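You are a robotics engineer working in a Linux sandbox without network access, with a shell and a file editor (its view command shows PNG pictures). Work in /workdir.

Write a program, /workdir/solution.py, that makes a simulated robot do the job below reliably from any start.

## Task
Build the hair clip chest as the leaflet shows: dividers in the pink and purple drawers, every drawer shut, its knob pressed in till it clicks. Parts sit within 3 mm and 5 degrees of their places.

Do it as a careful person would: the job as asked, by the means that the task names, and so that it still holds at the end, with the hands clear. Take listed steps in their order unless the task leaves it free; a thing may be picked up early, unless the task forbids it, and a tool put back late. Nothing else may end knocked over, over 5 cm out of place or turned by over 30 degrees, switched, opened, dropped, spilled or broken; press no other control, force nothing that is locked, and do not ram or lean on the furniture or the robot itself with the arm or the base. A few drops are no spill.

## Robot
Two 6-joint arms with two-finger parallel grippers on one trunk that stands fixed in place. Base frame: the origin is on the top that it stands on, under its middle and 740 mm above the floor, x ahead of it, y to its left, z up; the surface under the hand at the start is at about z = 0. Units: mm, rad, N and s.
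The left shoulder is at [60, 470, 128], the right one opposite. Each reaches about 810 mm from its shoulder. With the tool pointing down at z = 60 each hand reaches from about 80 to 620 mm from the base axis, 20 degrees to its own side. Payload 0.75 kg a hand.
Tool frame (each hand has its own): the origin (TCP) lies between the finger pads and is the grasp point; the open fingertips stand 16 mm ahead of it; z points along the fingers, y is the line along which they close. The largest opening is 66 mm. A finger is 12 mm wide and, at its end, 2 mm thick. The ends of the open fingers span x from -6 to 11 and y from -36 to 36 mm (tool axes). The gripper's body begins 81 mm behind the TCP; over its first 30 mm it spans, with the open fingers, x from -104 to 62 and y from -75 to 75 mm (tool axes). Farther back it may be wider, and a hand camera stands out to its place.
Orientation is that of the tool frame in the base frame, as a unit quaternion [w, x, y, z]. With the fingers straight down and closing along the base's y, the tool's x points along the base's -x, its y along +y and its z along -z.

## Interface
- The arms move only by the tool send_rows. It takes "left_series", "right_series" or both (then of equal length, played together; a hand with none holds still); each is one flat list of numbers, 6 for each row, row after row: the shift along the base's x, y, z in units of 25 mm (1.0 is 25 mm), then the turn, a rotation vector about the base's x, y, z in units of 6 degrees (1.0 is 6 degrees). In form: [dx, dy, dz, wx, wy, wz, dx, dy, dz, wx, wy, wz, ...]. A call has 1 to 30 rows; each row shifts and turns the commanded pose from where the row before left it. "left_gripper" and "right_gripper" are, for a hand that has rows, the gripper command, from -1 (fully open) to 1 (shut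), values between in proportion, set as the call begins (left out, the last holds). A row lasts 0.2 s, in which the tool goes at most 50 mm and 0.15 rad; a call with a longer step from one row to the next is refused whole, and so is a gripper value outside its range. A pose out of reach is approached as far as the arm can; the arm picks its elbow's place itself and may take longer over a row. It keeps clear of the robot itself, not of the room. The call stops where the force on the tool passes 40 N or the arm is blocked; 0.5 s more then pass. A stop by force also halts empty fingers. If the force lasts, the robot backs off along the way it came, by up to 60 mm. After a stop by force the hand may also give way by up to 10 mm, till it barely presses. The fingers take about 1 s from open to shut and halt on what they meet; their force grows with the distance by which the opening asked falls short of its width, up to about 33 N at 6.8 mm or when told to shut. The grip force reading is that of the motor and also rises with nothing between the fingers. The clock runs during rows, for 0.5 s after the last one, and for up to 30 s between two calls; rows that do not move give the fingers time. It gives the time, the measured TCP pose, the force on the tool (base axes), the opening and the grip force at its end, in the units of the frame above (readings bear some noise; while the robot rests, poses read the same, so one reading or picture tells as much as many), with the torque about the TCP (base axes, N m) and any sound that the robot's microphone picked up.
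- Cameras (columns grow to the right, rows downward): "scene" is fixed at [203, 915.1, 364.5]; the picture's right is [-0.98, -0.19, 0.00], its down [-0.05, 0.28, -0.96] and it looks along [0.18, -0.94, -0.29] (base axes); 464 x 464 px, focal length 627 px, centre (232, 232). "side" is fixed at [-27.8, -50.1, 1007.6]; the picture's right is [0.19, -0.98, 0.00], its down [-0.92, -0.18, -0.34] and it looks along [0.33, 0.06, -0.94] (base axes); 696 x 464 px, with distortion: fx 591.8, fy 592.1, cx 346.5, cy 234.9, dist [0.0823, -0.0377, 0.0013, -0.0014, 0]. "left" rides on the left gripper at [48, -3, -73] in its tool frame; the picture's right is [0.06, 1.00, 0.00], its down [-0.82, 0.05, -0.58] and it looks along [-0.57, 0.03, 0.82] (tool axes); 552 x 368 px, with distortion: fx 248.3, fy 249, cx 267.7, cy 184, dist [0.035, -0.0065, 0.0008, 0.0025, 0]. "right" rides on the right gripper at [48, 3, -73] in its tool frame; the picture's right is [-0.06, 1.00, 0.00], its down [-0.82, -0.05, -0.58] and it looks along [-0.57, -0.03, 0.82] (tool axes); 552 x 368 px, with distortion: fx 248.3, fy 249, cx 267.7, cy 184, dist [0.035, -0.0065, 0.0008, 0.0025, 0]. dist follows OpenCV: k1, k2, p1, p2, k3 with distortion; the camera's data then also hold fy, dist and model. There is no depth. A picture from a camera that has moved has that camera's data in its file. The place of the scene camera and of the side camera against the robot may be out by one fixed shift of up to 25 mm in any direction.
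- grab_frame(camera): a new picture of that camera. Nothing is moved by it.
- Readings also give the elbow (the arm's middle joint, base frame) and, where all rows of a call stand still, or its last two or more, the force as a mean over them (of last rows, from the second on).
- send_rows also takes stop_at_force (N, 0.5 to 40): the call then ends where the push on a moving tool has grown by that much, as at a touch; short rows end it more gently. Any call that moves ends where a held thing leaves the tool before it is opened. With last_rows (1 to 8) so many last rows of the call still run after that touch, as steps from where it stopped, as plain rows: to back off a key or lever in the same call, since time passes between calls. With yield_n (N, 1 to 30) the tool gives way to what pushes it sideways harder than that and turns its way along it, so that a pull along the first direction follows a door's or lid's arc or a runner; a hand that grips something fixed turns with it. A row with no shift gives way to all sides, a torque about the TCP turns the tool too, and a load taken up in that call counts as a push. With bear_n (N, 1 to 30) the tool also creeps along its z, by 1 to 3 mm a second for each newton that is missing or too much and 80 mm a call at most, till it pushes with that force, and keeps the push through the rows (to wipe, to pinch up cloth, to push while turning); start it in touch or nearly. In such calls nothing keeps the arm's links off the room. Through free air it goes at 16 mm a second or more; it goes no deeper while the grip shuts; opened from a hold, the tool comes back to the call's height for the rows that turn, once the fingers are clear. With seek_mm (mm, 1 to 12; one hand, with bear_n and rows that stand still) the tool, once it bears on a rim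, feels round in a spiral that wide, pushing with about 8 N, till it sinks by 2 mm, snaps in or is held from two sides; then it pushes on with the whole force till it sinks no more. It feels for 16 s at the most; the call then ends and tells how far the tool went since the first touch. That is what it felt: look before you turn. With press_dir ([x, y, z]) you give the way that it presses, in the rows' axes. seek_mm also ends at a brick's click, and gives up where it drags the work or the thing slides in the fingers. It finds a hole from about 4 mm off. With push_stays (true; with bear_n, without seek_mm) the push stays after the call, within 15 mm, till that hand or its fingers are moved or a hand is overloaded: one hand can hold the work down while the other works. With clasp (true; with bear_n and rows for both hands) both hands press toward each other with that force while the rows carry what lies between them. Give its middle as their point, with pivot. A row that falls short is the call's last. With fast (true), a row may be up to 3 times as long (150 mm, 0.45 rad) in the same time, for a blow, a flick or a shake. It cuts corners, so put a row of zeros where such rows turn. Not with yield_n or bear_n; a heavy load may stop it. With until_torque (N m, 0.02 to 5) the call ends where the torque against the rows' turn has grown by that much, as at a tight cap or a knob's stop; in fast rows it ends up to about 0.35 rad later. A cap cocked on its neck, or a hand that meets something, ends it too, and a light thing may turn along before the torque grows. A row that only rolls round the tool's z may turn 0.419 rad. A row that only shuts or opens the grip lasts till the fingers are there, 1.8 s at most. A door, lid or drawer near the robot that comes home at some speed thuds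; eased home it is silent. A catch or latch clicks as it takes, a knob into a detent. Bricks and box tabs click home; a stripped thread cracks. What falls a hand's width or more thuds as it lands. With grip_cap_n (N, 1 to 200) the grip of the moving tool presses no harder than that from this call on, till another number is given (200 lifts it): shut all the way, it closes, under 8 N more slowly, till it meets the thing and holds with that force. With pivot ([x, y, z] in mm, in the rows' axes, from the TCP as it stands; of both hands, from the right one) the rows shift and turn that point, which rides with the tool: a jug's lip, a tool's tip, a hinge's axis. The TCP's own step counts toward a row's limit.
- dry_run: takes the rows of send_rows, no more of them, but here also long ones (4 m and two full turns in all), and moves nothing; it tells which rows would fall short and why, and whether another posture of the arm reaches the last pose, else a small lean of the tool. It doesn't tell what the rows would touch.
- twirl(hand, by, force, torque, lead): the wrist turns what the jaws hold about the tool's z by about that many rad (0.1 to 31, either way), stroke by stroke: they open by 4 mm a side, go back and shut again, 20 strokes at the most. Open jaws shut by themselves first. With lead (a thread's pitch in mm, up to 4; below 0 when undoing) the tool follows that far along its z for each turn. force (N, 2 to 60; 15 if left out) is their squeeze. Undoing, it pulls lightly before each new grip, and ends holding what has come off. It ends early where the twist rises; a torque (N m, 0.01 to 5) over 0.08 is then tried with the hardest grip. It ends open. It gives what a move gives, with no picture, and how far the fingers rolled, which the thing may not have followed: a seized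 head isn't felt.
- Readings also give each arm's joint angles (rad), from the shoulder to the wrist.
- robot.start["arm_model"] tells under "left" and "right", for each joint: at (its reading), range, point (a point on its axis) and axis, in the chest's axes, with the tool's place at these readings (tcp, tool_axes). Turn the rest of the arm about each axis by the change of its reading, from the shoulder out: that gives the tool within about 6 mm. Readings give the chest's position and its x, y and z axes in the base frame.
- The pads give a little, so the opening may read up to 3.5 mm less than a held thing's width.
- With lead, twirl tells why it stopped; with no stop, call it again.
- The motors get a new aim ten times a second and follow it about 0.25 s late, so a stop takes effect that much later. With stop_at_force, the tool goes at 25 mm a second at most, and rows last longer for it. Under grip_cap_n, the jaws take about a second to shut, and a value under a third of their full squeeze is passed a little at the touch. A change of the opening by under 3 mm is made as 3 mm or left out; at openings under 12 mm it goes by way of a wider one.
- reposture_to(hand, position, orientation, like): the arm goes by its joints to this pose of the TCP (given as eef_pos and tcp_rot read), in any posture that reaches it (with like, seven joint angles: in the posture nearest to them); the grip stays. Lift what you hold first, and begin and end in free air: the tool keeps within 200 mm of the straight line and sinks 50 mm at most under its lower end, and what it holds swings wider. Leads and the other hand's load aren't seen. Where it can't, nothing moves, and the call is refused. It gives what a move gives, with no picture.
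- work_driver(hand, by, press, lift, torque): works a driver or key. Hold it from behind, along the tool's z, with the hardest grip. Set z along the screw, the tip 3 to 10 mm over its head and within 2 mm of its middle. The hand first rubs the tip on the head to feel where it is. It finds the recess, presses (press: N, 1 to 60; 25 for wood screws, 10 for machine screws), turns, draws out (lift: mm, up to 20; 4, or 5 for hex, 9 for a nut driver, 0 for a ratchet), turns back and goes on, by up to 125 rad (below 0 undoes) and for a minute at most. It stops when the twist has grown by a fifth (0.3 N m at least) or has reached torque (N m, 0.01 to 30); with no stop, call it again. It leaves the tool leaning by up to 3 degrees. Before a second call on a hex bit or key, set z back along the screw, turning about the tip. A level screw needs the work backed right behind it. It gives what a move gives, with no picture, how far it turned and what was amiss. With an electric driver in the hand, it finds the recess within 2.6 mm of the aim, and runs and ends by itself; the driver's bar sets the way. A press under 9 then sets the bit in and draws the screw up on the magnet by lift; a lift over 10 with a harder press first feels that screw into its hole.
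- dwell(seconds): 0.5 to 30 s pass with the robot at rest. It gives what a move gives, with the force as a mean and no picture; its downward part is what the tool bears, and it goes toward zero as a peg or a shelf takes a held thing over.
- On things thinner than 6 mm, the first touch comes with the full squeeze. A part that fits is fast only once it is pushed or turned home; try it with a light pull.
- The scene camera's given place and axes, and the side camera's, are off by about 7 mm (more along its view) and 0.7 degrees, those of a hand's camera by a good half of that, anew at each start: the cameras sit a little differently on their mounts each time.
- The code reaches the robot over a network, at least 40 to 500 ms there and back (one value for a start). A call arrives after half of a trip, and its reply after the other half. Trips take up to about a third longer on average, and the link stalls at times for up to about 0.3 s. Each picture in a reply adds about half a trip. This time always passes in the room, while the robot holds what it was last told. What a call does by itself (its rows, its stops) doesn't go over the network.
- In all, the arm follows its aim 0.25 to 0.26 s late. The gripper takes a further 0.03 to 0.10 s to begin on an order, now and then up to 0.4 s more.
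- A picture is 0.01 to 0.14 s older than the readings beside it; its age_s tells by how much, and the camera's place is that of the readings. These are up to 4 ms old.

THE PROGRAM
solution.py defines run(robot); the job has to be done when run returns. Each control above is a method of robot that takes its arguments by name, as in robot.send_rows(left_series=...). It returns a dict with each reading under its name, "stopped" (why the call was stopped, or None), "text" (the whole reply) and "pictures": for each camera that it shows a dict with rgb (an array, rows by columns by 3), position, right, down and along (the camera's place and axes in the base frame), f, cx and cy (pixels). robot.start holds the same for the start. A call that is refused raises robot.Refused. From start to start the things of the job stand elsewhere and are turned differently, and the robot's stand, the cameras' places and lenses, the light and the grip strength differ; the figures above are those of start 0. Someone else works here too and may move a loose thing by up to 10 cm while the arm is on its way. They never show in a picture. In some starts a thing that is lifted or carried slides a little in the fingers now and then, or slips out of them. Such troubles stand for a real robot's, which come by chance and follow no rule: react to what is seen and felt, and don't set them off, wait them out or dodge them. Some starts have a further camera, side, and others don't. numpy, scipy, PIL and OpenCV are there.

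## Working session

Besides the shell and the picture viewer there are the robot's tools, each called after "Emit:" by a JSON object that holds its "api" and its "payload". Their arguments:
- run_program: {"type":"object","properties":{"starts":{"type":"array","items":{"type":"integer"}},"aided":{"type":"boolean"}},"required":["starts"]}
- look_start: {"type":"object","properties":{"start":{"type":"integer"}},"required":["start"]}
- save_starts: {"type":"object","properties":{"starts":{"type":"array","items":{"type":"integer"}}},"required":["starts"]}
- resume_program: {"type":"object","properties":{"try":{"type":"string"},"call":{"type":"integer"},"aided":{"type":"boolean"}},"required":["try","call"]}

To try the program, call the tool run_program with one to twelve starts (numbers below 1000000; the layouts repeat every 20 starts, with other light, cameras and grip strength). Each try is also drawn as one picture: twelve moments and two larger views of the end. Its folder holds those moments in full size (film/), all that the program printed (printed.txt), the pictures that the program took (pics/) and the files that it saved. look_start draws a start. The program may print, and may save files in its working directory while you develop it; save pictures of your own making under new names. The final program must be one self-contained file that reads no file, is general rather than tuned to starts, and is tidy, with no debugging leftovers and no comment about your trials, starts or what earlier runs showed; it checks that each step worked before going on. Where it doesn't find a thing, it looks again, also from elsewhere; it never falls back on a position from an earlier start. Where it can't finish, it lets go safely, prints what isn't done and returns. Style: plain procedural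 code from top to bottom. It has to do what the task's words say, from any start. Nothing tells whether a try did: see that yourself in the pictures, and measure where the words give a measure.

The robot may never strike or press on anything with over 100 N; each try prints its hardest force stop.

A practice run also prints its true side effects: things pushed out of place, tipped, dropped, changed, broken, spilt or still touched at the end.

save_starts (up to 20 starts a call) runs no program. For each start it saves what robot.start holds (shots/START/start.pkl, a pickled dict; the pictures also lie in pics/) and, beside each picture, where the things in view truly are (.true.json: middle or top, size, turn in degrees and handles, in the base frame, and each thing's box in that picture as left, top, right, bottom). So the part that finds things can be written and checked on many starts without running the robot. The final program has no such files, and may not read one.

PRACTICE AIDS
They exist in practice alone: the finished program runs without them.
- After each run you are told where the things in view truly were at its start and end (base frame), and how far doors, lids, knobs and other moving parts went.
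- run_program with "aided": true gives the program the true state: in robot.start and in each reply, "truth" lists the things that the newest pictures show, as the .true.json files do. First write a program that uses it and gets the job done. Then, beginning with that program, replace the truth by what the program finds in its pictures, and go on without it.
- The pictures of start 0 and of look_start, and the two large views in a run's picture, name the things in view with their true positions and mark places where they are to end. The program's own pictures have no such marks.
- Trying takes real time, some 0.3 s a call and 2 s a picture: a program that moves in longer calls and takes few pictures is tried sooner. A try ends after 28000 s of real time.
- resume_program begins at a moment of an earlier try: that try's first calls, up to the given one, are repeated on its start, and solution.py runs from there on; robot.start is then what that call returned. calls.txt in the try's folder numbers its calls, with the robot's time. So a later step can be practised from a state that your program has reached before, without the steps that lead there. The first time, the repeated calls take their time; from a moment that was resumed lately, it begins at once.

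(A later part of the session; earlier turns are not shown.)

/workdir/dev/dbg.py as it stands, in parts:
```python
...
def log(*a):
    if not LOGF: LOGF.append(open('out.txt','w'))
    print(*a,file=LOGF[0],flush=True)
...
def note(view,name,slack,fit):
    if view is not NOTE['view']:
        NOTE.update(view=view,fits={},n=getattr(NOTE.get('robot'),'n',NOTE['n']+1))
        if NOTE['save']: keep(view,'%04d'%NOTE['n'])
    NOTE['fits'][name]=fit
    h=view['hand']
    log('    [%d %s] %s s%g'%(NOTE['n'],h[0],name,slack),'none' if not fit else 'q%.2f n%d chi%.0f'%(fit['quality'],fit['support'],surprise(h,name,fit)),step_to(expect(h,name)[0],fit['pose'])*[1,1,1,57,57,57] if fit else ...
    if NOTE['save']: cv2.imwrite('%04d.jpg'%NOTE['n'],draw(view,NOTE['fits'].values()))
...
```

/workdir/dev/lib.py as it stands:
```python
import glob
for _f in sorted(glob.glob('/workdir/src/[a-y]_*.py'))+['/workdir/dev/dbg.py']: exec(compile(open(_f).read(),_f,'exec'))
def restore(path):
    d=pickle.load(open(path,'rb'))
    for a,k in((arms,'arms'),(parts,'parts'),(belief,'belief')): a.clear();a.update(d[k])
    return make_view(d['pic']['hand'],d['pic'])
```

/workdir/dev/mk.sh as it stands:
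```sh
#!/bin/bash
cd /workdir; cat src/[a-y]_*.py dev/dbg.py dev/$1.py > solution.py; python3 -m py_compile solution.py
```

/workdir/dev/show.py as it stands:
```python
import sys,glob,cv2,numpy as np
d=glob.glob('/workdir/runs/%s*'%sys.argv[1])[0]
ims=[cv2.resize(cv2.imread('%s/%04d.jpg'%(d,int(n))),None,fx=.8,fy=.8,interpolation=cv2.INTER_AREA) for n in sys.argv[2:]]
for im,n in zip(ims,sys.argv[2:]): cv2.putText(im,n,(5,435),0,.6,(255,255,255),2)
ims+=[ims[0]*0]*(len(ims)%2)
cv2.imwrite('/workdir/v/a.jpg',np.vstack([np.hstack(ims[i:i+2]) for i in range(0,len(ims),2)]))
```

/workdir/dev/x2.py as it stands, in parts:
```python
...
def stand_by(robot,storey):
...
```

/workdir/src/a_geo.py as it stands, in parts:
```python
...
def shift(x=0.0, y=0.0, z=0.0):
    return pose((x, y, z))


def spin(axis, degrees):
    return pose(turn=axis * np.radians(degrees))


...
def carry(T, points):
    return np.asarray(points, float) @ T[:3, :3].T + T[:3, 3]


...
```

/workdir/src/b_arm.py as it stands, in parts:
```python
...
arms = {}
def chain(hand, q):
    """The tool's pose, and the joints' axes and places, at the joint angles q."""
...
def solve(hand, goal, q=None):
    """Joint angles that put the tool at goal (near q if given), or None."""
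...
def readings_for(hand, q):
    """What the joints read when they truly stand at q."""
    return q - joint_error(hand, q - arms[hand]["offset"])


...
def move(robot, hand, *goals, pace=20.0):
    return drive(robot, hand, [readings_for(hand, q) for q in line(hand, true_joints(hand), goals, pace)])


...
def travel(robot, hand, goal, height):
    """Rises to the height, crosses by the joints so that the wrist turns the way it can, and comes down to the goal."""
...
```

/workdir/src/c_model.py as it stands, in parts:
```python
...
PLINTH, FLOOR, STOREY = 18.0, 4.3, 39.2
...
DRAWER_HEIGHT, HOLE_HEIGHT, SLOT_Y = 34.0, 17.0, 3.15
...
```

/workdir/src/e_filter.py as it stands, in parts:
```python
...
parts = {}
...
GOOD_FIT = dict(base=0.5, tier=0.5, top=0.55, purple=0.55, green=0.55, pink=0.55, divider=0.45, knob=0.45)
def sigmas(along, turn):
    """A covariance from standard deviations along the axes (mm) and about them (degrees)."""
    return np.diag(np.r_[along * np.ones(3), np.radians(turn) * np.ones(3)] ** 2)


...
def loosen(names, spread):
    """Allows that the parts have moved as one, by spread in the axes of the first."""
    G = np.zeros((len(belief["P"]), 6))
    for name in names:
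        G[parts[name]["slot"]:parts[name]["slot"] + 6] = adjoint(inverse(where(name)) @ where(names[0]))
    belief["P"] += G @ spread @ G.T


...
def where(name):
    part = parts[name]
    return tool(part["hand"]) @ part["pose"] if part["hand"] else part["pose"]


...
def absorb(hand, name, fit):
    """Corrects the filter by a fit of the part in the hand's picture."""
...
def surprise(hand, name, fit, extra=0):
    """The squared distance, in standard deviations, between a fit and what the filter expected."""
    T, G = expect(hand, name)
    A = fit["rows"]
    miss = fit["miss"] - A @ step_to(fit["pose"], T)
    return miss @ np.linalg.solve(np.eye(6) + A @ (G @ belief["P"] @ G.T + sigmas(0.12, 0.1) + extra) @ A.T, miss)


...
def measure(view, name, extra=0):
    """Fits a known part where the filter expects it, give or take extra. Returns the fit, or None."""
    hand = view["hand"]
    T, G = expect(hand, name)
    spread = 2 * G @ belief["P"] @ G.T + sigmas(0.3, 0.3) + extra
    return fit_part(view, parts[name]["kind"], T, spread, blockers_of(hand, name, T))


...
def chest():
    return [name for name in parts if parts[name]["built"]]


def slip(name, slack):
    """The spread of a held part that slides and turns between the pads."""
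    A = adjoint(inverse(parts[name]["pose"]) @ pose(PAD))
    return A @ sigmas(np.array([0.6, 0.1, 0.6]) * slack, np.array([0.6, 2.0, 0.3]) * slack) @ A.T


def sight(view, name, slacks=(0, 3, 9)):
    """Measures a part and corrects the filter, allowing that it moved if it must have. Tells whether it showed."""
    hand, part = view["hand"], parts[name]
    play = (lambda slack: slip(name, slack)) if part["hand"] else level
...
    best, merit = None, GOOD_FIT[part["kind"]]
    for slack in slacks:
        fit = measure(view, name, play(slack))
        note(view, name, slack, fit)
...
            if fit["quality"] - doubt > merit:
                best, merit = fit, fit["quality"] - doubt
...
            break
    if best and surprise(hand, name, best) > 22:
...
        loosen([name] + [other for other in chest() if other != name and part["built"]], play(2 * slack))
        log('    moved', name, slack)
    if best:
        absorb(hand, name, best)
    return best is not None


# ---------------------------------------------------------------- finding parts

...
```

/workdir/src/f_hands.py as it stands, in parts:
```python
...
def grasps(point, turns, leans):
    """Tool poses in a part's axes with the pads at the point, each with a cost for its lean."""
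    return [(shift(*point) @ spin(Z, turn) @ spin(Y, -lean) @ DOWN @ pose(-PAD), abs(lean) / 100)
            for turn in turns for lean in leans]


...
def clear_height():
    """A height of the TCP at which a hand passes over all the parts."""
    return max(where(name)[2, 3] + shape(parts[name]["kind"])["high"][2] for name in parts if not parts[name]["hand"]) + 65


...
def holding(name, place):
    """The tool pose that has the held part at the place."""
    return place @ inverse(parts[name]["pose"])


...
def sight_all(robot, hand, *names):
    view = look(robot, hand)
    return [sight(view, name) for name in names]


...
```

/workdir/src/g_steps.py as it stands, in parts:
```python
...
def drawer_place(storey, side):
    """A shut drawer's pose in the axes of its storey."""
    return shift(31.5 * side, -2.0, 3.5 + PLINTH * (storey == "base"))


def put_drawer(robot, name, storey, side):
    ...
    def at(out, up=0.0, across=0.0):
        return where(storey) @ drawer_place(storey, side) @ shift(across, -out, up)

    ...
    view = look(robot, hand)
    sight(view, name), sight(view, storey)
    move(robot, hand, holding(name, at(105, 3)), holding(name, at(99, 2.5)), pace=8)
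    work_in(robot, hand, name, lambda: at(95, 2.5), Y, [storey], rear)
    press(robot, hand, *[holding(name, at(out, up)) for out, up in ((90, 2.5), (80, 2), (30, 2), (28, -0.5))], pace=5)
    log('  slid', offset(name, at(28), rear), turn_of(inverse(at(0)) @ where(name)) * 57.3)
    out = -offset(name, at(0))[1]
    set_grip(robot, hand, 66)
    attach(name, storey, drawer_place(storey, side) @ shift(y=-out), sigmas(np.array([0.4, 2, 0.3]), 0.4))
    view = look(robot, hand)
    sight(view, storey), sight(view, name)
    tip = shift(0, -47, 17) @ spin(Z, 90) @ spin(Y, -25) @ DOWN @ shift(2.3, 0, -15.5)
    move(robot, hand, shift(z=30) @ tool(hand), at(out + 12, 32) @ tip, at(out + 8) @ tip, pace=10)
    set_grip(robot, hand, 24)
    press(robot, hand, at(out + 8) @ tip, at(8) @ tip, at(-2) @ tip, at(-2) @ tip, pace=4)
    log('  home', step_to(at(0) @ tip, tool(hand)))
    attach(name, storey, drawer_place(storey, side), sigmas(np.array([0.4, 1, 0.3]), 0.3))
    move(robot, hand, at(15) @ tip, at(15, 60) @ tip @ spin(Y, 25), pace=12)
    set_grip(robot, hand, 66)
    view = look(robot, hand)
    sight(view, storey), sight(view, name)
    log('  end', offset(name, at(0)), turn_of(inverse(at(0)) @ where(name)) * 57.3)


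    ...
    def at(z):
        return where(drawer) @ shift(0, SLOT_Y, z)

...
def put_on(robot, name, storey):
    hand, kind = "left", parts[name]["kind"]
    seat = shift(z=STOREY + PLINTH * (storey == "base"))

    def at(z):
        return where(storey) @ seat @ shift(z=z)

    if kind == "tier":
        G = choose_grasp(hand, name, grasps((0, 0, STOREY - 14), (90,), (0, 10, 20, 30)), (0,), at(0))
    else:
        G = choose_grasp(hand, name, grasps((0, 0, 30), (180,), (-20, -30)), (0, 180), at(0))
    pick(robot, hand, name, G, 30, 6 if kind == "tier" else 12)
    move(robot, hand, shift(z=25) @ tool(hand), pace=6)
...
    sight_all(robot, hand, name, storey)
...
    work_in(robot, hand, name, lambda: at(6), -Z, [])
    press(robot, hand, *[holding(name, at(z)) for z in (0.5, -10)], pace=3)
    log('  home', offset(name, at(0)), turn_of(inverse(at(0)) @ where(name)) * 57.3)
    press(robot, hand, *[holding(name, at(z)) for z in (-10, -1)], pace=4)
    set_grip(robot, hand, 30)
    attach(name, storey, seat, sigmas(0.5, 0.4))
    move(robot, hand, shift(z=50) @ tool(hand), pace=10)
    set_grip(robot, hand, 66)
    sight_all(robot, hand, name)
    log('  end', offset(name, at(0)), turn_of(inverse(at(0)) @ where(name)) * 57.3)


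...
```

Emit:
{"api": "resume_program", "payload": {"try": "015_start0", "call": 76}}

```text
start 0: the program crashed; ended at 682 s after 290 calls; force stops 0; side effects: dc top is still touched; picture: runs/017_start0/film.png
truly, at the start (base frame, mm): clip chest base middle [416.0, 26.0, 32.0], turned 11.0 degrees; chest tier middle [307.0, 385.0, 27.0], turned -90.0 degrees; chest tier middle [439.0, 385.0, 27.0], turned -90.0 degrees; chest top middle [454.0, 228.0, 22.0], turned -90.0 degrees; purple chest drawer middle [428.0, -230.0, 21.0], turned -90.0 degrees; white drawer divider middle [366.0, 283.0, 19.0], turned 0.0 degrees; purple chest drawer middle [308.0, -144.0, 21.0], turned -90.0 degrees; white drawer divider middle [366.0, 248.0, 19.0], turned 0.0 degrees; green chest drawer middle [308.0, -316.0, 21.0], turned -90.0 degrees; green chest drawer middle [428.0, -144.0, 21.0], turned -90.0 degrees; pink chest drawer middle [308.0, -230.0, 21.0], turned -90.0 degrees; white drawer divider middle [366.0, 213.0, 19.0], turned 0.0 degrees; pink chest drawer middle [428.0, -316.0, 21.0], turned -90.0 degrees; white drawer divider middle [366.0, 178.0, 19.0], turned 0.0 degrees; drawer knob middle [275.0, 270.0, 16.0], turned 90.0 degrees; drawer knob middle [275.0, 230.0, 16.0], turned 90.0 degrees
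truly, at the end (base frame, mm): clip chest base middle [296.0, 10.0, 32.0], turned -87.0 degrees; chest tier middle [296.0, 10.0, 80.0], turned -87.0 degrees; chest tier middle [297.0, 10.0, 119.0], turned -87.0 degrees; chest top middle [454.0, 228.0, 44.0], turned -90.0 degrees; purple chest drawer middle [295.0, -21.0, 39.0], turned -87.0 degrees; white drawer divider middle [299.0, -21.0, 118.0], turned -87.0 degrees; purple chest drawer middle [292.0, 41.0, 39.0], turned -87.0 degrees; white drawer divider middle [295.0, 43.0, 118.0], turned -88.0 degrees; green chest drawer middle [292.0, 41.0, 78.0], turned -87.0 degrees; green chest drawer middle [296.0, -22.0, 78.0], turned -87.0 degrees; pink chest drawer middle [293.0, 42.0, 117.0], turned -88.0 degrees; white drawer divider middle [298.0, -21.0, 40.0], turned -87.0 degrees; pink chest drawer middle [295.0, -21.0, 117.0], turned -88.0 degrees; white drawer divider middle [295.0, 41.0, 40.0], turned -87.0 degrees; drawer knob middle [275.0, 270.0, 16.0], turned 90.0 degrees; drawer knob middle [275.0, 230.0, 16.0], turned 90.0 degrees
Traceback (most recent call last):
  File "solution.py", line 1296, in run
    f();checkpoint(robot,n)
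    ~^^
  File "solution.py", line 1292, in <lambda>
    ('top',lambda:put_on(robot,'top','tier2')),
                  ~~~~~~^^^^^^^^^^^^^^^^^^^^^
  File "solution.py", line 1150, in put_on
    travel(robot, hand, holding(name, at(25) @ (shift(y=70) if kind == "tier" else shift(x=75))), clear_height() + 10)
    ~~~~~~^^^^^^^^^^^^^^^^^^^^^^^^^^^^^^^^^^^^^^^^^^^^^^^^^^^^^^^^^^^^^^^^^^^^^^^^^^^^^^^^^^^^^^^^^^^^^^^^^^^^^^^^^^^^
  File "solution.py", line 298, in travel
    raise Trouble("a pose is out of reach")
<run_path>.Trouble: a pose is out of reach
```

```bash
cd /workdir; cat > dev/brief.py <<'E'
import sys,re,glob
d=glob.glob('/workdir/runs/%s*'%sys.argv[1])[0]
on=len(sys.argv)<3;line=''
for l in open(d+'/out.txt'):
    l=l.rstrip()
    if not on: on=l.startswith('== '+sys.argv[2]);continue
    m=re.match(r'\s+\[(\d+) (.)\] (\w+) s(\d+) (none|q([\d.]+) n(\d+) chi(\d+))',l)
    if m:
        t=' %s%s:%s'%(m[3],'' if m[4]=='0' else '/'+m[4],'-' if m[5]=='none' else m[6][1:]+('' if int(m[8])<15 else '!'+m[8]))
        if not line.startswith(' ['+m[1]+']'):
            if line: print(line)
            line=' ['+m[1]+']'
        line+=t
    else:
        if line: print(line);line=''
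        print(re.sub(r' +',' ',l)[:220])
        if len(sys.argv)>3 and l.startswith('== '+sys.argv[3]): break
print(line)
E
python3 dev/brief.py 017
```

```text
 [81] divider1:.96
 [84] divider1:.96
 pick miss [ 0.21 -0.28 0.13 -0.07 0.04 0.15]
 width 47.8
 [89] base:.89 purple1:.83 divider1:.89
 [91] base:.88 purple1:.82 divider1:.89
 before [-0.07 0.16 2.72] [ 0.03 -0.12 0.27]
 pressed [-0.48 0.93 -4.91]
 [96] purple1:.81 divider1:.88
 before [-0.23 0.16 2.31] [ 0.3 -0.16 0.06]
 pressed [ 0.67 0.43 -4.6 ]
 in [ 0.33 0.61 17.85]
 [104] base:.90 purple1:.86 divider1:.90
 end [0.68 3.65 3.1 ] [ 0.25 -0.22 -0.3 ]
== v1 at call 104 t=201 cpu=2
 [107] divider2:.97
 [110] divider2:.97
 pick miss [ 0.56 -0.48 -0.28 -0.02 0.03 0.03]
 width 47.8
 [115] base:.84 purple2:.79 divider2:.91
 [117] base:.82 purple2:.75 divider2:.91
 before [0.05 0.06 2.82] [-0.11 0.12 0.04]
 pressed [ 0.66 1.19 -1.85]
 [123] base:.83 purple2:.79 divider2:.88
 before [-0.28 -0.27 1.45] [-0.15 0.02 -0.16]
 pressed [-0.95 0.2 -7.44]
 [130] purple2:.91 divider2:.86
 before [-0.05 -0.11 2.39] [ 0.15 0.03 -0.15]
 pressed [-0.38 -0.08 -4.91]
 in [-0.34 0.12 15.12]
 [139] base:.84 purple2:.78 divider2:.87
 end [0.36 3.57 2.87] [ 0.25 -0.61 -0.78]
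== v2 at call 139 t=255 cpu=3
 [142] tier1:.89
 [145] tier1:.81
 pick miss [-0.69 0.16 -0.14 0.02 0.03 -0.28]
 width 5.2
 [150] tier1:.79 base:- base/3:- base/9:-
 [152] tier1:.84
 before [-0.08 0.15 2.3 ] [-0.08 -0.14 -0.01]
 pressed [ 0.13 0.58 -5.28]
 home [ 0.41 0.59 -0.02] [ 0.19 -0.66 0.05]
 [163] tier1:.91
 end [-0.16 -0.02 0.08] [-0.1 0.03 -0.09]
== t1 at call 164 t=302 cpu=4
 [167] green1:.89
 [169] green1:.87
 pick miss [ 0.29 0.56 -0.14 -0.07 0.09 0.16]
 width 54.8
 [173] green1:.80 tier1:.74
 [175] tier1:.78 green1:.80
 before [ 0.21 -2.39 -0.34] [-0.03 0.32 -0.07]
 pressed [-0.41 4.31 0.12]
 slid [ 0.62 -1.04 -0.28] [ 0.12 -0.07 -0.12]
 [180] tier1:.85 green1:.79
 home [ 0.09 0.16 -1.97 -0.01 0. -0. ]
 [186] tier1:.64 tier1/3:.64 tier1/9:.64 green1:.89!31
 moved green1 16
 end [-0. 0. -0.66] [-0.06 0.01 0. ]
== d3 at call 186 t=346 cpu=5
 [189] green2:.89
 [191] green2:.82
 pick miss [ 0.26 -0.55 0.06 -0.05 0.09 -0.1 ]
 width 54.8
 [195] green2:.79 tier1:.66
 [197] tier1:.79 green2:.81
 before [ 0.06 -2.63 -0.01] [ 0.02 -0.23 0.09]
 pressed [ 0.03 5.46 -0.07]
 slid [ 0.62 -0.63 -0.26] [0.02 0.07 0.03]
 [202] tier1:.78 green2:.80
 home [-0.16 0.2 -1.68 -0.01 0. -0. ]
 [208] tier1:.58 tier1/3:.59 tier1/9:.59 green2:.87!23
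 moved green2 16
 end [ 0. 0. -0.57] [ 0.02 -0.09 0. ]
== d4 at call 209 t=396 cpu=7
 [212] tier2:.90
 [215] tier2:.86
 pick miss [ 0.22 0.24 -0.01 -0.07 0.27 -0.12]
 width 5.2
 [223] tier2:.83 tier1:- tier1/3:- tier1/9:-
 [225] tier2:.83
 before [-0.6 -0.35 0.59] [-0.19 0.33 0.14]
 pressed [-0. -0.06 -1.21]
 [233] tier2:.82
 before [-0.25 0.04 2.38] [ 0.14 -0.14 -0.03]
 pressed [-0.18 -0.07 -2.37]
 home [ 0.52 -0.06 -0.4 ] [ 0.22 -0.52 0.04]
 [243] tier2:.92
 end [-0.18 -0.05 -0.07] [-0.01 -0.13 0.08]
== t2 at call 244 t=456 cpu=8
 [247] pink1:.88
 [249] pink1:.85
 pick miss [ 0.4 0.15 0.29 0.13 0.05 -0.21]
 width 54.8
 [253] pink1:.77 tier2:.64 tier2/3:.63 tier2/9:.61!26
 [255] tier2:.62 tier2/3:.58 tier2/9:.58 pink1:.77
 before [ 0.06 -2.27 0.46] [0.14 0.29 0.05]
 pressed [-0.83 4.54 -1.17]
 slid [ 0.18 -1.1 -0.15] [ 0.1 0.09 -0.04]
 [264] tier2:.75 pink1:.81
 home [ 0.66 0.46 0.1 -0. 0. -0. ]
 [270] tier2:.69 pink1:.92!34
 moved pink1 16
 end [-0. -0. -0.7] [-0.04 -0.02 0. ]
== d5 at call 270 t=506 cpu=10
 [273] pink2:.86
 [275] pink2:.83
 pick miss [-0.08 0.69 -0.19 -0. -0.07 0.18]
 width 54.8
 [282] pink2:.82 tier2:.78
 [284] tier2:.76 pink2:.82
 before [-0.13 -2.87 0.02] [0.1 0.07 0.15]
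 pressed [0.01 4.7 0.17]
 slid [-0.29 -1.25 -0.14] [-0.04 -0.1 0.19]
 [290] tier2:.82 pink2:.82
 home [ 0.32 0.51 -1.58 -0.01 0.01 0. ]
 [296] tier2:.65 pink2:.90!47 pink2/3:.90!48 pink2/9:.90!48
 end [ 0. -0. -0.] [0. 0. 0.]
== d6 at call 297 t=564 cpu=11
 [300] divider3:.98
 [303] divider3:.97
 pick miss [ 0.51 0.04 -0.06 -0.04 -0.2 0.04]
 width 47.8
 [309] tier2:.82 pink1:.88 divider3:.90
 [311] tier2:.83 pink1:.87 divider3:.91
 before [-0.64 -0.22 2.78] [-0.02 0.21 0.18]
 pressed [-0.01 0.21 -6.11]
 [318] pink1:.86 divider3:.93
 before [-0.12 0.16 2.24] [-0.01 0.31 -0.08]
 pressed [-0.56 -0.22 -8.67]
 in [-0.37 -0. 14.07]
 [324] tier2:.86 pink1:.88 divider3:.88
 end [0.26 3.76 1.8 ] [ 0.29 -0.88 -0.69]
== v3 at call 324 t=612 cpu=13
 [328] divider4:.95
 [331] divider4:.93
 pick miss [-0.6 -0.4 0.28 -0.06 -0.01 -0.08]
 width 47.8
 [336] tier2:.80 pink2:.80 divider4:.80
 [338] tier2:.75 pink2:.71 divider4:.84
 before [-0.11 0.11 2.9 ] [-0.11 0.3 0.16]
 pressed [ 0.77 0.36 -4.55]
 [345] pink2:.81 divider4:.87
 before [-0.42 -0.05 2.39] [ 0.05 0.27 -0.02]
 pressed [ 0.17 0.22 -6.42]
 in [-0.99 -0.24 16.07]
 [354] tier2:.83 pink2:.85 divider4:.93
 end [-1.62 3.64 3.02] [-0.5 -0.71 -0.11]
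== v4 at call 354 t=660 cpu=15
 [357] top:.97
 [360] top:.99
 pick miss [ 0.11 -0.04 0.23 -0.21 -0.08 -0. ]
 width 11.2
```

```bash
cd /workdir; head -2 runs/017_start0/calls.txt; tail -2 runs/017_start0/calls.txt; python3 - <<'E'
s=open('src/e_filter.py').read()
a=s.index('def sight(');b=s.index('# ---------------------------------------------------------------- finding')
s=s[:a]+'''def sight(view, name, slacks=(0, 3, 9)):
    """Measures a part and corrects the filter, allowing that it moved if it must have. Tells whether it showed."""
    hand, part = view["hand"], parts[name]
    play = (lambda slack: slip(name, slack)) if part["hand"] else level
    own = sigmas(0.35, 0.3)
    best, merit = None, GOOD_FIT[part["kind"]]
    for slack in slacks:
        fit = measure(view, name, play(slack))
        note(view, name, slack, fit)
        if fit and fit["support"] > 8 and surprise(hand, name, fit, own + play(slack + 1)) < 30:
            doubt = 0.12 * (surprise(hand, name, fit, own) > 30)
            if fit["quality"] - doubt > merit:
                best, merit = fit, fit["quality"] - doubt
        if merit > GOOD_FIT[part["kind"]] + 0.1:
            break
    if best and surprise(hand, name, best) > 22:
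        slack = next((slack for slack in (0, 1, 2, 4, 8) if surprise(hand, name, best, own + play(slack)) < 15), 16)
        loosen([name], own)
        loosen([name] + [other for other in chest() if other != name and part["built"]], play(2 * slack))
        log('    moved', name, slack)
    if best:
        absorb(hand, name, best)
    return best is not None


'''+s[b:]
open('src/e_filter.py','w').write(s)
s=open('src/g_steps.py').read()
s=s.replace("-2.0, 4.0 + PLINTH","-2.0, 3.5 + PLINTH")
s=s.replace("sigmas(np.array([0.4, 2, 0.2]), 0.4)","sigmas(np.array([0.4, 2, 0.3]), 0.4)").replace("sigmas(np.array([0.4, 1, 0.2]), 0.3)","sigmas(np.array([0.4, 1, 0.3]), 0.3)")
s=s.replace("grasps((0, 0, 30), (180,), (0, 10, 20, 30))","grasps((0, 0, 30), (180,), (-20, -30))")
s=s.replace('''    travel(robot, hand, holding(name, at(25) @ (shift(y=70) if kind == "tier" else shift(x=75))), clear_height() + 10)
    sight_all(robot, hand, name, storey)
    move(robot, hand, holding(name, at(20)), holding(name, at(10)), pace=6)
''','''    above = holding(name, at(25) @ shift(x=-70))
    travel(robot, hand, above, max(above[2, 3], 125))
    sight_all(robot, hand, name, storey)
    move(robot, hand, holding(name, at(22)), holding(name, at(10)), pace=6)
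''')
open('src/g_steps.py','w').write(s)
s=open('dev/x2.py').read()
s=s.replace("RESUME=('015_start0','d2')","RESUME=('017_start0','v4')")
open('dev/x2.py','w').write(s)
E
dev/mk.sh x2
```

```text
1 1.7 s reposture_to
2 3.9 s reposture_to
365 679.5 s send_rows
366 681.8 s send_rows
```

Emit:
{"api": "resume_program", "payload": {"try": "017_start0", "call": 354}}

```text
start 0: the program crashed; ended at 962 s after 207 calls; force stops 0; side effects: dc knob1 is still touched; picture: runs/018_start0/film.png
truly, at the start (base frame, mm): clip chest base middle [416.0, 26.0, 32.0], turned 11.0 degrees; chest tier middle [307.0, 385.0, 27.0], turned -90.0 degrees; chest tier middle [439.0, 385.0, 27.0], turned -90.0 degrees; chest top middle [454.0, 228.0, 22.0], turned -90.0 degrees; purple chest drawer middle [428.0, -230.0, 21.0], turned -90.0 degrees; white drawer divider middle [366.0, 283.0, 19.0], turned 0.0 degrees; purple chest drawer middle [308.0, -144.0, 21.0], turned -90.0 degrees; white drawer divider middle [366.0, 248.0, 19.0], turned 0.0 degrees; green chest drawer middle [308.0, -316.0, 21.0], turned -90.0 degrees; green chest drawer middle [428.0, -144.0, 21.0], turned -90.0 degrees; pink chest drawer middle [308.0, -230.0, 21.0], turned -90.0 degrees; white drawer divider middle [366.0, 213.0, 19.0], turned 0.0 degrees; pink chest drawer middle [428.0, -316.0, 21.0], turned -90.0 degrees; white drawer divider middle [366.0, 178.0, 19.0], turned 0.0 degrees; drawer knob middle [275.0, 270.0, 16.0], turned 90.0 degrees; drawer knob middle [275.0, 230.0, 16.0], turned 90.0 degrees
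truly, at the end (base frame, mm): clip chest base middle [296.0, 10.0, 32.0], turned -87.0 degrees; chest tier middle [297.0, 10.0, 80.0], turned -87.0 degrees; chest tier middle [297.0, 10.0, 119.0], turned -88.0 degrees; chest top middle [297.0, 10.0, 153.0], turned -88.0 degrees; purple chest drawer middle [295.0, -21.0, 39.0], turned -87.0 degrees; white drawer divider middle [299.0, -21.0, 118.0], turned -87.0 degrees; purple chest drawer middle [292.0, 41.0, 39.0], turned -87.0 degrees; white drawer divider middle [296.0, 42.0, 118.0], turned -88.0 degrees; green chest drawer middle [292.0, 41.0, 78.0], turned -87.0 degrees; green chest drawer middle [296.0, -23.0, 78.0], turned -87.0 degrees; pink chest drawer middle [293.0, 41.0, 117.0], turned -88.0 degrees; white drawer divider middle [298.0, -21.0, 40.0], turned -87.0 degrees; pink chest drawer middle [295.0, -21.0, 117.0], turned -88.0 degrees; white drawer divider middle [295.0, 41.0, 40.0], turned -87.0 degrees; drawer knob middle [274.0, 270.0, 16.0], turned 90.0 degrees; drawer knob middle [188.0, 99.0, 222.0], turned -18.0 degrees
Traceback (most recent call last):
  File "solution.py", line 1299, in run
    f();checkpoint(robot,n)
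    ~^^
  File "solution.py", line 1296, in <lambda>
    ('k1',lambda:put_knob(robot,'knob1','green1'))]
                 ~~~~~~~~^^^^^^^^^^^^^^^^^^^^^^^^
  File "solution.py", line 1181, in put_knob
    work_in(robot, hand, name, lambda: at(0), -Z, [drawer])
    ~~~~~~~^^^^^^^^^^^^^^^^^^^^^^^^^^^^^^^^^^^^^^^^^^^^^^^^
  File "solution.py", line 1028, in work_in
    raise Trouble(name + " does not go in")
<run_path>.Trouble: knob1 does not go in
```

```bash
cd /workdir; python3 dev/brief.py 018
```

```text
 [358] top:.99
 [361] top:.97
 pick miss [ 0.32 -0.35 -0.54 0.03 -0.15 -0.32]
 width 11.2
 [368] top:.98 tier2:- tier2/3:- tier2/9:-
 [370] top:.99
 before [0.12 0.11 2.82] [-0.33 0.36 -0.3 ]
 pressed [ 2.19 0.83 -0.25]
 [377] top:.97
 before [-0.07 0.07 2.43] [-0.08 -0.09 -0.18]
 pressed [ 2.64 0.26 -0.35]
 [385] top:.97
 before [1.25 0.06 3.11] [ 0.14 -0.27 -0.11]
 pressed [ 1.72 -0.02 -0.33]
 [393] top:.97
 before [-0.71 -0.27 2.5 ] [-0.19 0.07 -0.28]
 pressed [-0.48 -0.41 -5.91]
 home [ 1.51 0.34 -0.3 ] [ 0.24 -0.87 0.03]
 [405] top:.94
 end [-0.1 0. 0.07] [ 0.02 0. -0.09]
== top at call 405 t=741 cpu=2
 [409] knob1:.85
 [412] knob1:.62
 pick miss [-0.09 0.02 -0.37 0.07 -0.08 -0.51]
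 width 13.6
 [418] knob1:.50 knob1/3:.64!17
 TEXT 420 left hand out of reach, approached as far as the arm can: row 3 (row 3: the arm would meet the robot's body; short by 11.0 mm and 0.0 rad)
 [421] knob1:.43 knob1/3:.40 knob1/9:.59!1281
 moved knob1 16
 [421] green1:.89
 [423] green1:.82 knob1:.45 knob1/3:.48!26 knob1/9:.54!83
 moved knob1 0
 before [-32.95 -3.58 13.59] [ 0.59 -13.24 -3.31]
 pressed [-31.16 -3.47 6.09]
 [431] green1:.92 knob1:.39 knob1/3:.44!44 knob1/9:.39!581
 before [-35.67 -1.91 11.75] [ 0.98 -11.97 -3.07]
 pressed [-34.92 -1.34 5.02]
 [439] green1:.58 green1/3:- green1/9:- knob1:.43 knob1/3:.51!19 knob1/9:.51!24
 TEXT 441 left hand out of reach, approached as far as the arm can: row 3 (row 3: the arm would meet the robot's body; short by 6.0 mm and 0.035 rad)
 TEXT 442 left hand out of reach, approached as far as the arm can: row 3 (row 3: the arm would meet the robot's body; short by 6.0 mm and 0.035 rad)
 TEXT 443 left hand out of reach, approached as far as the arm can: row 5 (row 5: the arm would meet the robot's body; short by 6.0 mm and 0.035 rad)
 TEXT 444 left hand out of reach, approached as far as the arm can: row 5 (row 5: the arm would meet the robot's body; short by 9.0 mm and 0.052 rad)
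 before [-39.19 -3.95 15.17] [ 0.37 -15.68 -7.1 ]
 pressed [-35.51 -4.91 8.42]
 [447] green1:.89 knob1:.39 knob1/3:.44!102 knob1/9:.49!139
 TEXT 449 left hand out of reach, approached as far as the arm can: row 5 (row 5: the arm would meet the robot's body; short by 4.0 mm and 0.035 rad)
 TEXT 450 left hand out of reach, approached as far as the arm can: row 5 (row 5: the arm would meet the robot's body; short by 6.0 mm and 0.052 rad)
 TEXT 451 left hand out of reach, approached as far as the arm can: row 6 (row 6: the arm would meet the robot's body; short by 8.0 mm and 0.087 rad)
 TEXT 452 left hand out of reach, approached as far as the arm can: row 9 (row 9: the arm would meet the robot's body; short by 3.0 mm and 0.035 rad)
 before [-27.38 -31.47 24.82] [ -5.06 -24.81 -26.11]
 pressed [-23.82 -29.61 19.84]
 [455] green1:.93 knob1:.52 knob1/3:.62
 TEXT 457 left hand out of reach, approached as far as the arm can: row 12 (row 12: the arm would meet the robot's body; short by 5.0 mm and 0.052 rad)
 TEXT 458 left hand out of reach, approached as far as the arm can: row 13 (row 13: the arm would meet the robot's body; short by 4.0 mm and 0.052 rad)
 TEXT 459 left hand out of reach, approached as far as the arm can: row 15 (row 15: the arm would meet the robot's body; short by 6.0 mm and 0.087 rad)
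 TEXT 460 left hand out of reach, approached as far as the arm can: row 6 (row 6: joint 5 at its end (1 is at the shoulder); short by 3.0 mm and 0.07 rad)
 before [ -27.99 -105.42 39.33] [-28.52 -48.83 -68.16]
 pressed [ -28.26 -103.43 33.86]
 [463] green1:- green1/3:- green1/9:- knob1:.53 knob1/3:.54!20 knob1/9:.61!87
 TEXT 464 left hand out of reach, approached as far as the arm can: row 1 (row 1: joint 5 at its end (1 is at the shoulder); short by 7.0 mm and 0.122 rad)
 TEXT 466 left hand out of reach, approached as far as the arm can: row 1 (row 1: joint 5 at its end (1 is at the shoulder); short by 8.0 mm and 0.14 rad)
 TEXT 468 left hand out of reach, approached as far as the arm can: row 1 (row 1: joint 5 at its end (1 is at the shoulder); short by 8.0 mm and 0.14 rad)
 TEXT 470 left hand out of reach, approached as far as the arm can: row 1 (row 1: joint 5 at its end (1 is at the shoulder); short by 8.0 mm and 0.14 rad)
 TEXT 472 left hand out of reach, approached as far as the arm can: row 1 (row 1: joint 5 at its end (1 is at the shoulder); short by 8.0 mm and 0.14 rad)
 before [-46.51 -93.5 39.82] [-23.52 -52.45 -65.32]
 pressed [-51.65 -90.74 34.77]
 [476] green1:- green1/3:- green1/9:- knob1:.47 knob1/3:.56!16
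 TEXT 477 left hand out of reach, approached as far as the arm can: row 1 (row 1: joint 5 at its end (1 is at the shoulder); short by 8.0 mm and 0.122 rad)
 TEXT 479 left hand out of reach, approached as far as the arm can: row 1 (row 1: joint 5 at its end (1 is at the shoulder); short by 9.0 mm and 0.14 rad)
 TEXT 481 left hand out of reach, approached as far as the arm can: row 1 (row 1: joint 5 at its end (1 is at the shoulder); short by 9.0 mm and 0.14 rad)
 TEXT 483 left hand out of reach, approached as far as the arm can: row 1 (row 1: joint 5 at its end (1 is at the shoulder); short by 10.0 mm and 0.14 rad)
 TEXT 485 left hand out of reach, approached as far as the arm can: row 1 (row 1: joint 5 at its end (1 is at the shoulder); short by 11.0 mm and 0.14 rad)
 before [-73.62 -77.94 40.81] [-17.21 -55.49 -60.22]
 pressed [-77.09 -75.78 36.71]
 [489] green1:- green1/3:- green1/9:- knob1:.63
 TEXT 490 left hand out of reach, approached as far as the arm can: row 1 (row 1: joint 5 at its end (1 is at the shoulder); short by 11.0 mm and 0.14 rad)
 TEXT 492 left hand out of reach, approached as far as the arm can: row 1 (row 1: joint 5 at its end (1 is at the shoulder); short by 12.0 mm and 0.14 rad)
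 TEXT 494 left hand out of reach, approached as far as the arm can: row 1 (row 1: joint 5 at its end (1 is at the shoulder); short by 13.0 mm and 0.14 rad)
 TEXT 496 left hand out of reach, approached as far as the arm can: row 1 (row 1: joint 5 at its end (1 is at the shoulder); short by 13.0 mm and 0.14 rad)
 TEXT 497 left hand out of reach, approached as far as the arm can: row 1 (row 1: joint 5 at its end (1 is at the shoulder); short by 12.0 mm and 0.122 rad)
 before [-90.46 -68.04 43.98] [-13.12 -57.31 -56.75]
 pressed [-89.76 -67.82 39.75]
 [500] green1:- green1/3:- green1/9:- knob1:.59
 TEXT 501 left hand out of reach, approached as far as the arm can: row 1 (row 1: joint 5 at its end (1 is at the shoulder); short by 11.0 mm and 0.122 rad)
 TEXT 502 left hand out of reach, approached as far as the arm can: row 1 (row 1: joint 5 at its end (1 is at the shoulder); short by 12.0 mm and 0.122 rad)
 TEXT 504 left hand out of reach, approached as far as the arm can: row 1 (row 1: joint 5 at its end (1 is at the shoulder); short by 14.0 mm and 0.14 rad)
 TEXT 505 left hand out of reach, approached as far as the arm can: row 1 (row 1: joint 5 at its end (1 is at the shoulder); short by 6.0 mm and 0.017 rad)
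 TEXT 506 left hand out of reach, approached as far as the arm can: row 1 (row 1: joint 5 at its end (1 is at the shoulder); short by 13.0 mm and 0.122 rad)
 TEXT 507 left hand out of reach, approached as far as the arm can: row 1 (row 1: joint 5 at its end (1 is at the shoulder); short by 13.0 mm and 0.122 rad)
 before [-95.89 -68.47 46.39] [-11.75 -58.59 -56.45]
 pressed [-95.66 -69.33 41.46]
 [510] green1:- green1/3:- green1/9:- knob1:.59
 TEXT 511 left hand out of reach, approached as far as the arm can: row 1 (row 1: joint 5 at its end (1 is at the shoulder); short by 12.0 mm and 0.122 rad)
 TEXT 512 left hand out of reach, approached as far as the arm can: row 1 (row 1: joint 5 at its end (1 is at the shoulder); short by 6.0 mm and 0.017 rad)
 TEXT 513 left hand out of reach, approached as far as the arm can: row 1 (row 1: joint 5 at its end (1 is at the shoulder); short by 13.0 mm and 0.122 rad)
 TEXT 514 left hand out of reach, approached as far as the arm can: row 1 (row 1: joint 5 at its end (1 is at the shoulder); short by 6.0 mm and 0.017 rad)
 TEXT 515 left hand out of reach, approached as far as the arm can: row 1 (row 1: joint 5 at its end (1 is at the shoulder); short by 13.0 mm and 0.122 rad)
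 TEXT 517 left hand out of reach, approached as far as the arm can: row 1 (row 1: joint 5 at its end (1 is at the shoulder); short by 15.0 mm and 0.14 rad)
 TEXT 519 left hand out of reach, approached as far as the arm can: row 1 (row 1: joint 5 at its end (1 is at the shoulder); short by 15.0 mm and 0.14 rad)
 before [-108.69 -70.55 44.92] [ -9.12 -61.06 -55.32]
 pressed [-111.89 -69.19 40.82]
 [523] green1:- green1/3:- green1/9:- knob1:.59
 TEXT 524 left hand out of reach, approached as far as the arm can: row 1 (row 1: joint 5 at its end (1 is at the shoulder); short by 15.0 mm and 0.14 rad)
 TEXT 526 left hand out of reach, approached as far as the arm can: row 1 (row 1: joint 5 at its end (1 is at the shoulder); short by 16.0 mm and 0.14 rad)
 TEXT 528 left hand out of reach, approached as far as the arm can: row 1 (row 1: joint 5 at its end (1 is at the shoulder); short by 16.0 mm and 0.14 rad)
 TEXT 530 left hand out of reach, approached as far as the arm can: row 1 (row 1: joint 5 at its end (1 is at the shoulder); short by 17.0 mm and 0.14 rad)
 TEXT 532 left hand out of reach, approached as far as the arm can: row 1 (row 1: joint 5 at its end (1 is at the shoulder); short by 18.0 mm and 0.14 rad)
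 before [-123.28 -71.38 44.22] [ -6.83 -62.07 -53.69]
 pressed [-121.36 -70.07 39.32]
 [535] green1:- green1/3:- green1/9:- knob1:.60
 TEXT 536 left hand out of reach, approached as far as the arm can: row 1 (row 1: joint 5 at its end (1 is at the shoulder); short by 15.0 mm and 0.122 rad)
 TEXT 537 left hand out of reach, approached as far as the arm can: row 1 (row 1: joint 5 at its end (1 is at the shoulder); short by 16.0 mm and 0.122 rad)
 TEXT 539 left hand out of reach, approached as far as the arm can: row 1 (row 1: joint 5 at its end (1 is at the shoulder); short by 18.0 mm and 0.14 rad)
 TEXT 540 left hand out of reach, approached as far as the arm can: row 1 (row 1: joint 5 at its end (1 is at the shoulder); short by 4.0 mm and 0.0 rad)
 TEXT 541 left hand out of reach, approached as far as the arm can: row 1 (row 1: joint 5 at its end (1 is at the shoulder); short by 16.0 mm and 0.122 rad)
 TEXT 543 left hand out of reach, approached as far as the arm can: row 1 (row 1: joint 5 at its end (1 is at the shoulder); short by 21.0 mm and 0.14 rad)
 before [-130.04 -74.47 42.67] [ -5.41 -62.98 -53.53]
 pressed [-129.5 -73.65 38.39]
 [546] green1:- green1/3:- green1/9:- knob1:.58
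 TEXT 547 left hand out of reach, approached as far as the arm can: row 1 (row 1: joint 5 at its end (1 is at the shoulder); short by 18.0 mm and 0.14 rad)
 TEXT 548 left hand out of reach, approached as far as the arm can: row 1 (row 1: joint 5 at its end (1 is at the shoulder); short by 20.0 mm and 0.14 rad)
 TEXT 549 left hand out of reach, approached as far as the arm can: row 1 (row 1: joint 5 at its end (1 is at the shoulder); short by 19.0 mm and 0.14 rad)
 TEXT 550 left hand out of reach, approached as far as the arm can: row 1 (row 1: joint 5 at its end (1 is at the shoulder); short by 20.0 mm and 0.14 rad)
 TEXT 551 left hand out of reach, approached as far as the arm can: row 1 (row 1: joint 5 at its end (1 is at the shoulder); short by 20.0 mm and 0.14 rad)
 before [-130.51 -75.86 45.1 ] [ -5.09 -62.82 -53.61]
 pressed [-129. -76.49 41.99]
 [554] green1:- green1/3:- green1/9:- knob1:.59
 TEXT 555 left hand out of reach, approached as far as the arm can: row 1 (row 1: joint 5 at its end (1 is at the shoulder); short by 18.0 mm and 0.122 rad)
 TEXT 556 left hand out of reach, approached as far as the arm can: row 1 (row 1: joint 5 at its end (1 is at the shoulder); short by 19.0 mm and 0.14 rad)
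 TEXT 557 left hand out of reach, approached as far as the arm can: row 1 (row 1: joint 5 at its end (1 is at the shoulder); short by 20.0 mm and 0.14 rad)
 TEXT 558 left hand out of reach, approached as far as the arm can: row 1 (row 1: joint 5 at its end (1 is at the shoulder); short by 20.0 mm and 0.14 rad)
 TEXT 559 left hand out of reach, approached as far as the arm can: row 1 (row 1: joint 5 at its end (1 is at the shoulder); short by 19.0 mm and 0.14 rad)
 before [-129.67 -79.59 47.42] [ -5.7 -62.73 -54.67]
 pressed [-128.42 -80.29 43.94]
```

```bash
cd /workdir; python3 dev/show.py 018 370 405 409 412 418 421; python3 - <<'E'
exec(open('/workdir/dev/lib.py').read())
for n in (418,421,423,431,447):
    v=restore('/workdir/runs/018_start0/%04d.pkl'%n);q=arms['left']['q'];T,ax,p=chain('left',q)
    print(n,q,'tcp',T[:3,3],'elbow',p[2],'roll',p[3],'wrist',carry(T,(0,0,-200)),'cmd',arms['left']['command'][:3,3])
at=where('green1') @ shift(0, -47 - 45, HOLE_HEIGHT) @ spin(X, 90) @ spin(Z, -90)
v=restore('/workdir/runs/018_start0/0418.pkl');G=holding('knob1',at);q=readings_for('left',solve('left',G));T=chain('left',q)[0];print(q,T[:3,3],carry(T,(0,0,-200)),arms['left']['offset'])
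print(parts['knob1']['pose'])
E
```

```text
418 [ 0.42  0.23  2.1   0.75  1.24 -2.4 ] tcp [277.35 232.19  53.59] elbow [175.85 418.21 406.31] roll [307.76 359.31 267.92] wrist [373.92 329.96 198.91] cmd [277.27 234.24  58.03]
421 [ 1.66  0.4   1.65 -0.91  1.34 -1.18] tcp [174.77  34.09 117.42] elbow [ 44.71 300.03 381.84] roll [ 28.82 122.81 290.41] wrist [ 20.68  34.15 244.92] cmd [173.06  34.71  89.59]
423 [ 1.7   0.51  1.7  -1.21  1.49 -1.01] tcp [192.46  38.44 114.87] elbow [ 34.8  272.75 360.41] roll [ 14.48 113.32 241.29] wrist [  4.08  33.56 181.86] cmd [199.26  34.72  81.03]
431 [ 1.71  0.52  1.68 -1.21  1.5  -1.03] tcp [189.24  36.41 115.99] elbow [ 32.97 270.62 358.38] roll [ 11.34 110.68 240.2 ] wrist [  0.27  30.65 181.24] cmd [196.31  31.3   77.65]
447 [ 1.7   0.53  1.65 -1.18  1.52 -1.14] tcp [190.3   35.84 118.28] elbow [ 34.43 269.3  357.4 ] roll [ 13.65 105.81 244.02] wrist [  3.02  23.99 187.45] cmd [189.07  30.62  70.16]
[ 1.64  0.43  1.66 -0.83  1.26 -1.15] [169.34  31.01  84.42] [ 28.9   30.73 226.82] [-0.01 -0.   -0.01  0.01  0.02  0.03]
[[-0.71  0.   -0.71 14.24]
 [ 0.    1.    0.    0.  ]
 [ 0.71  0.   -0.71 23.14]
 [ 0.    0.    0.    1.  ]]
```

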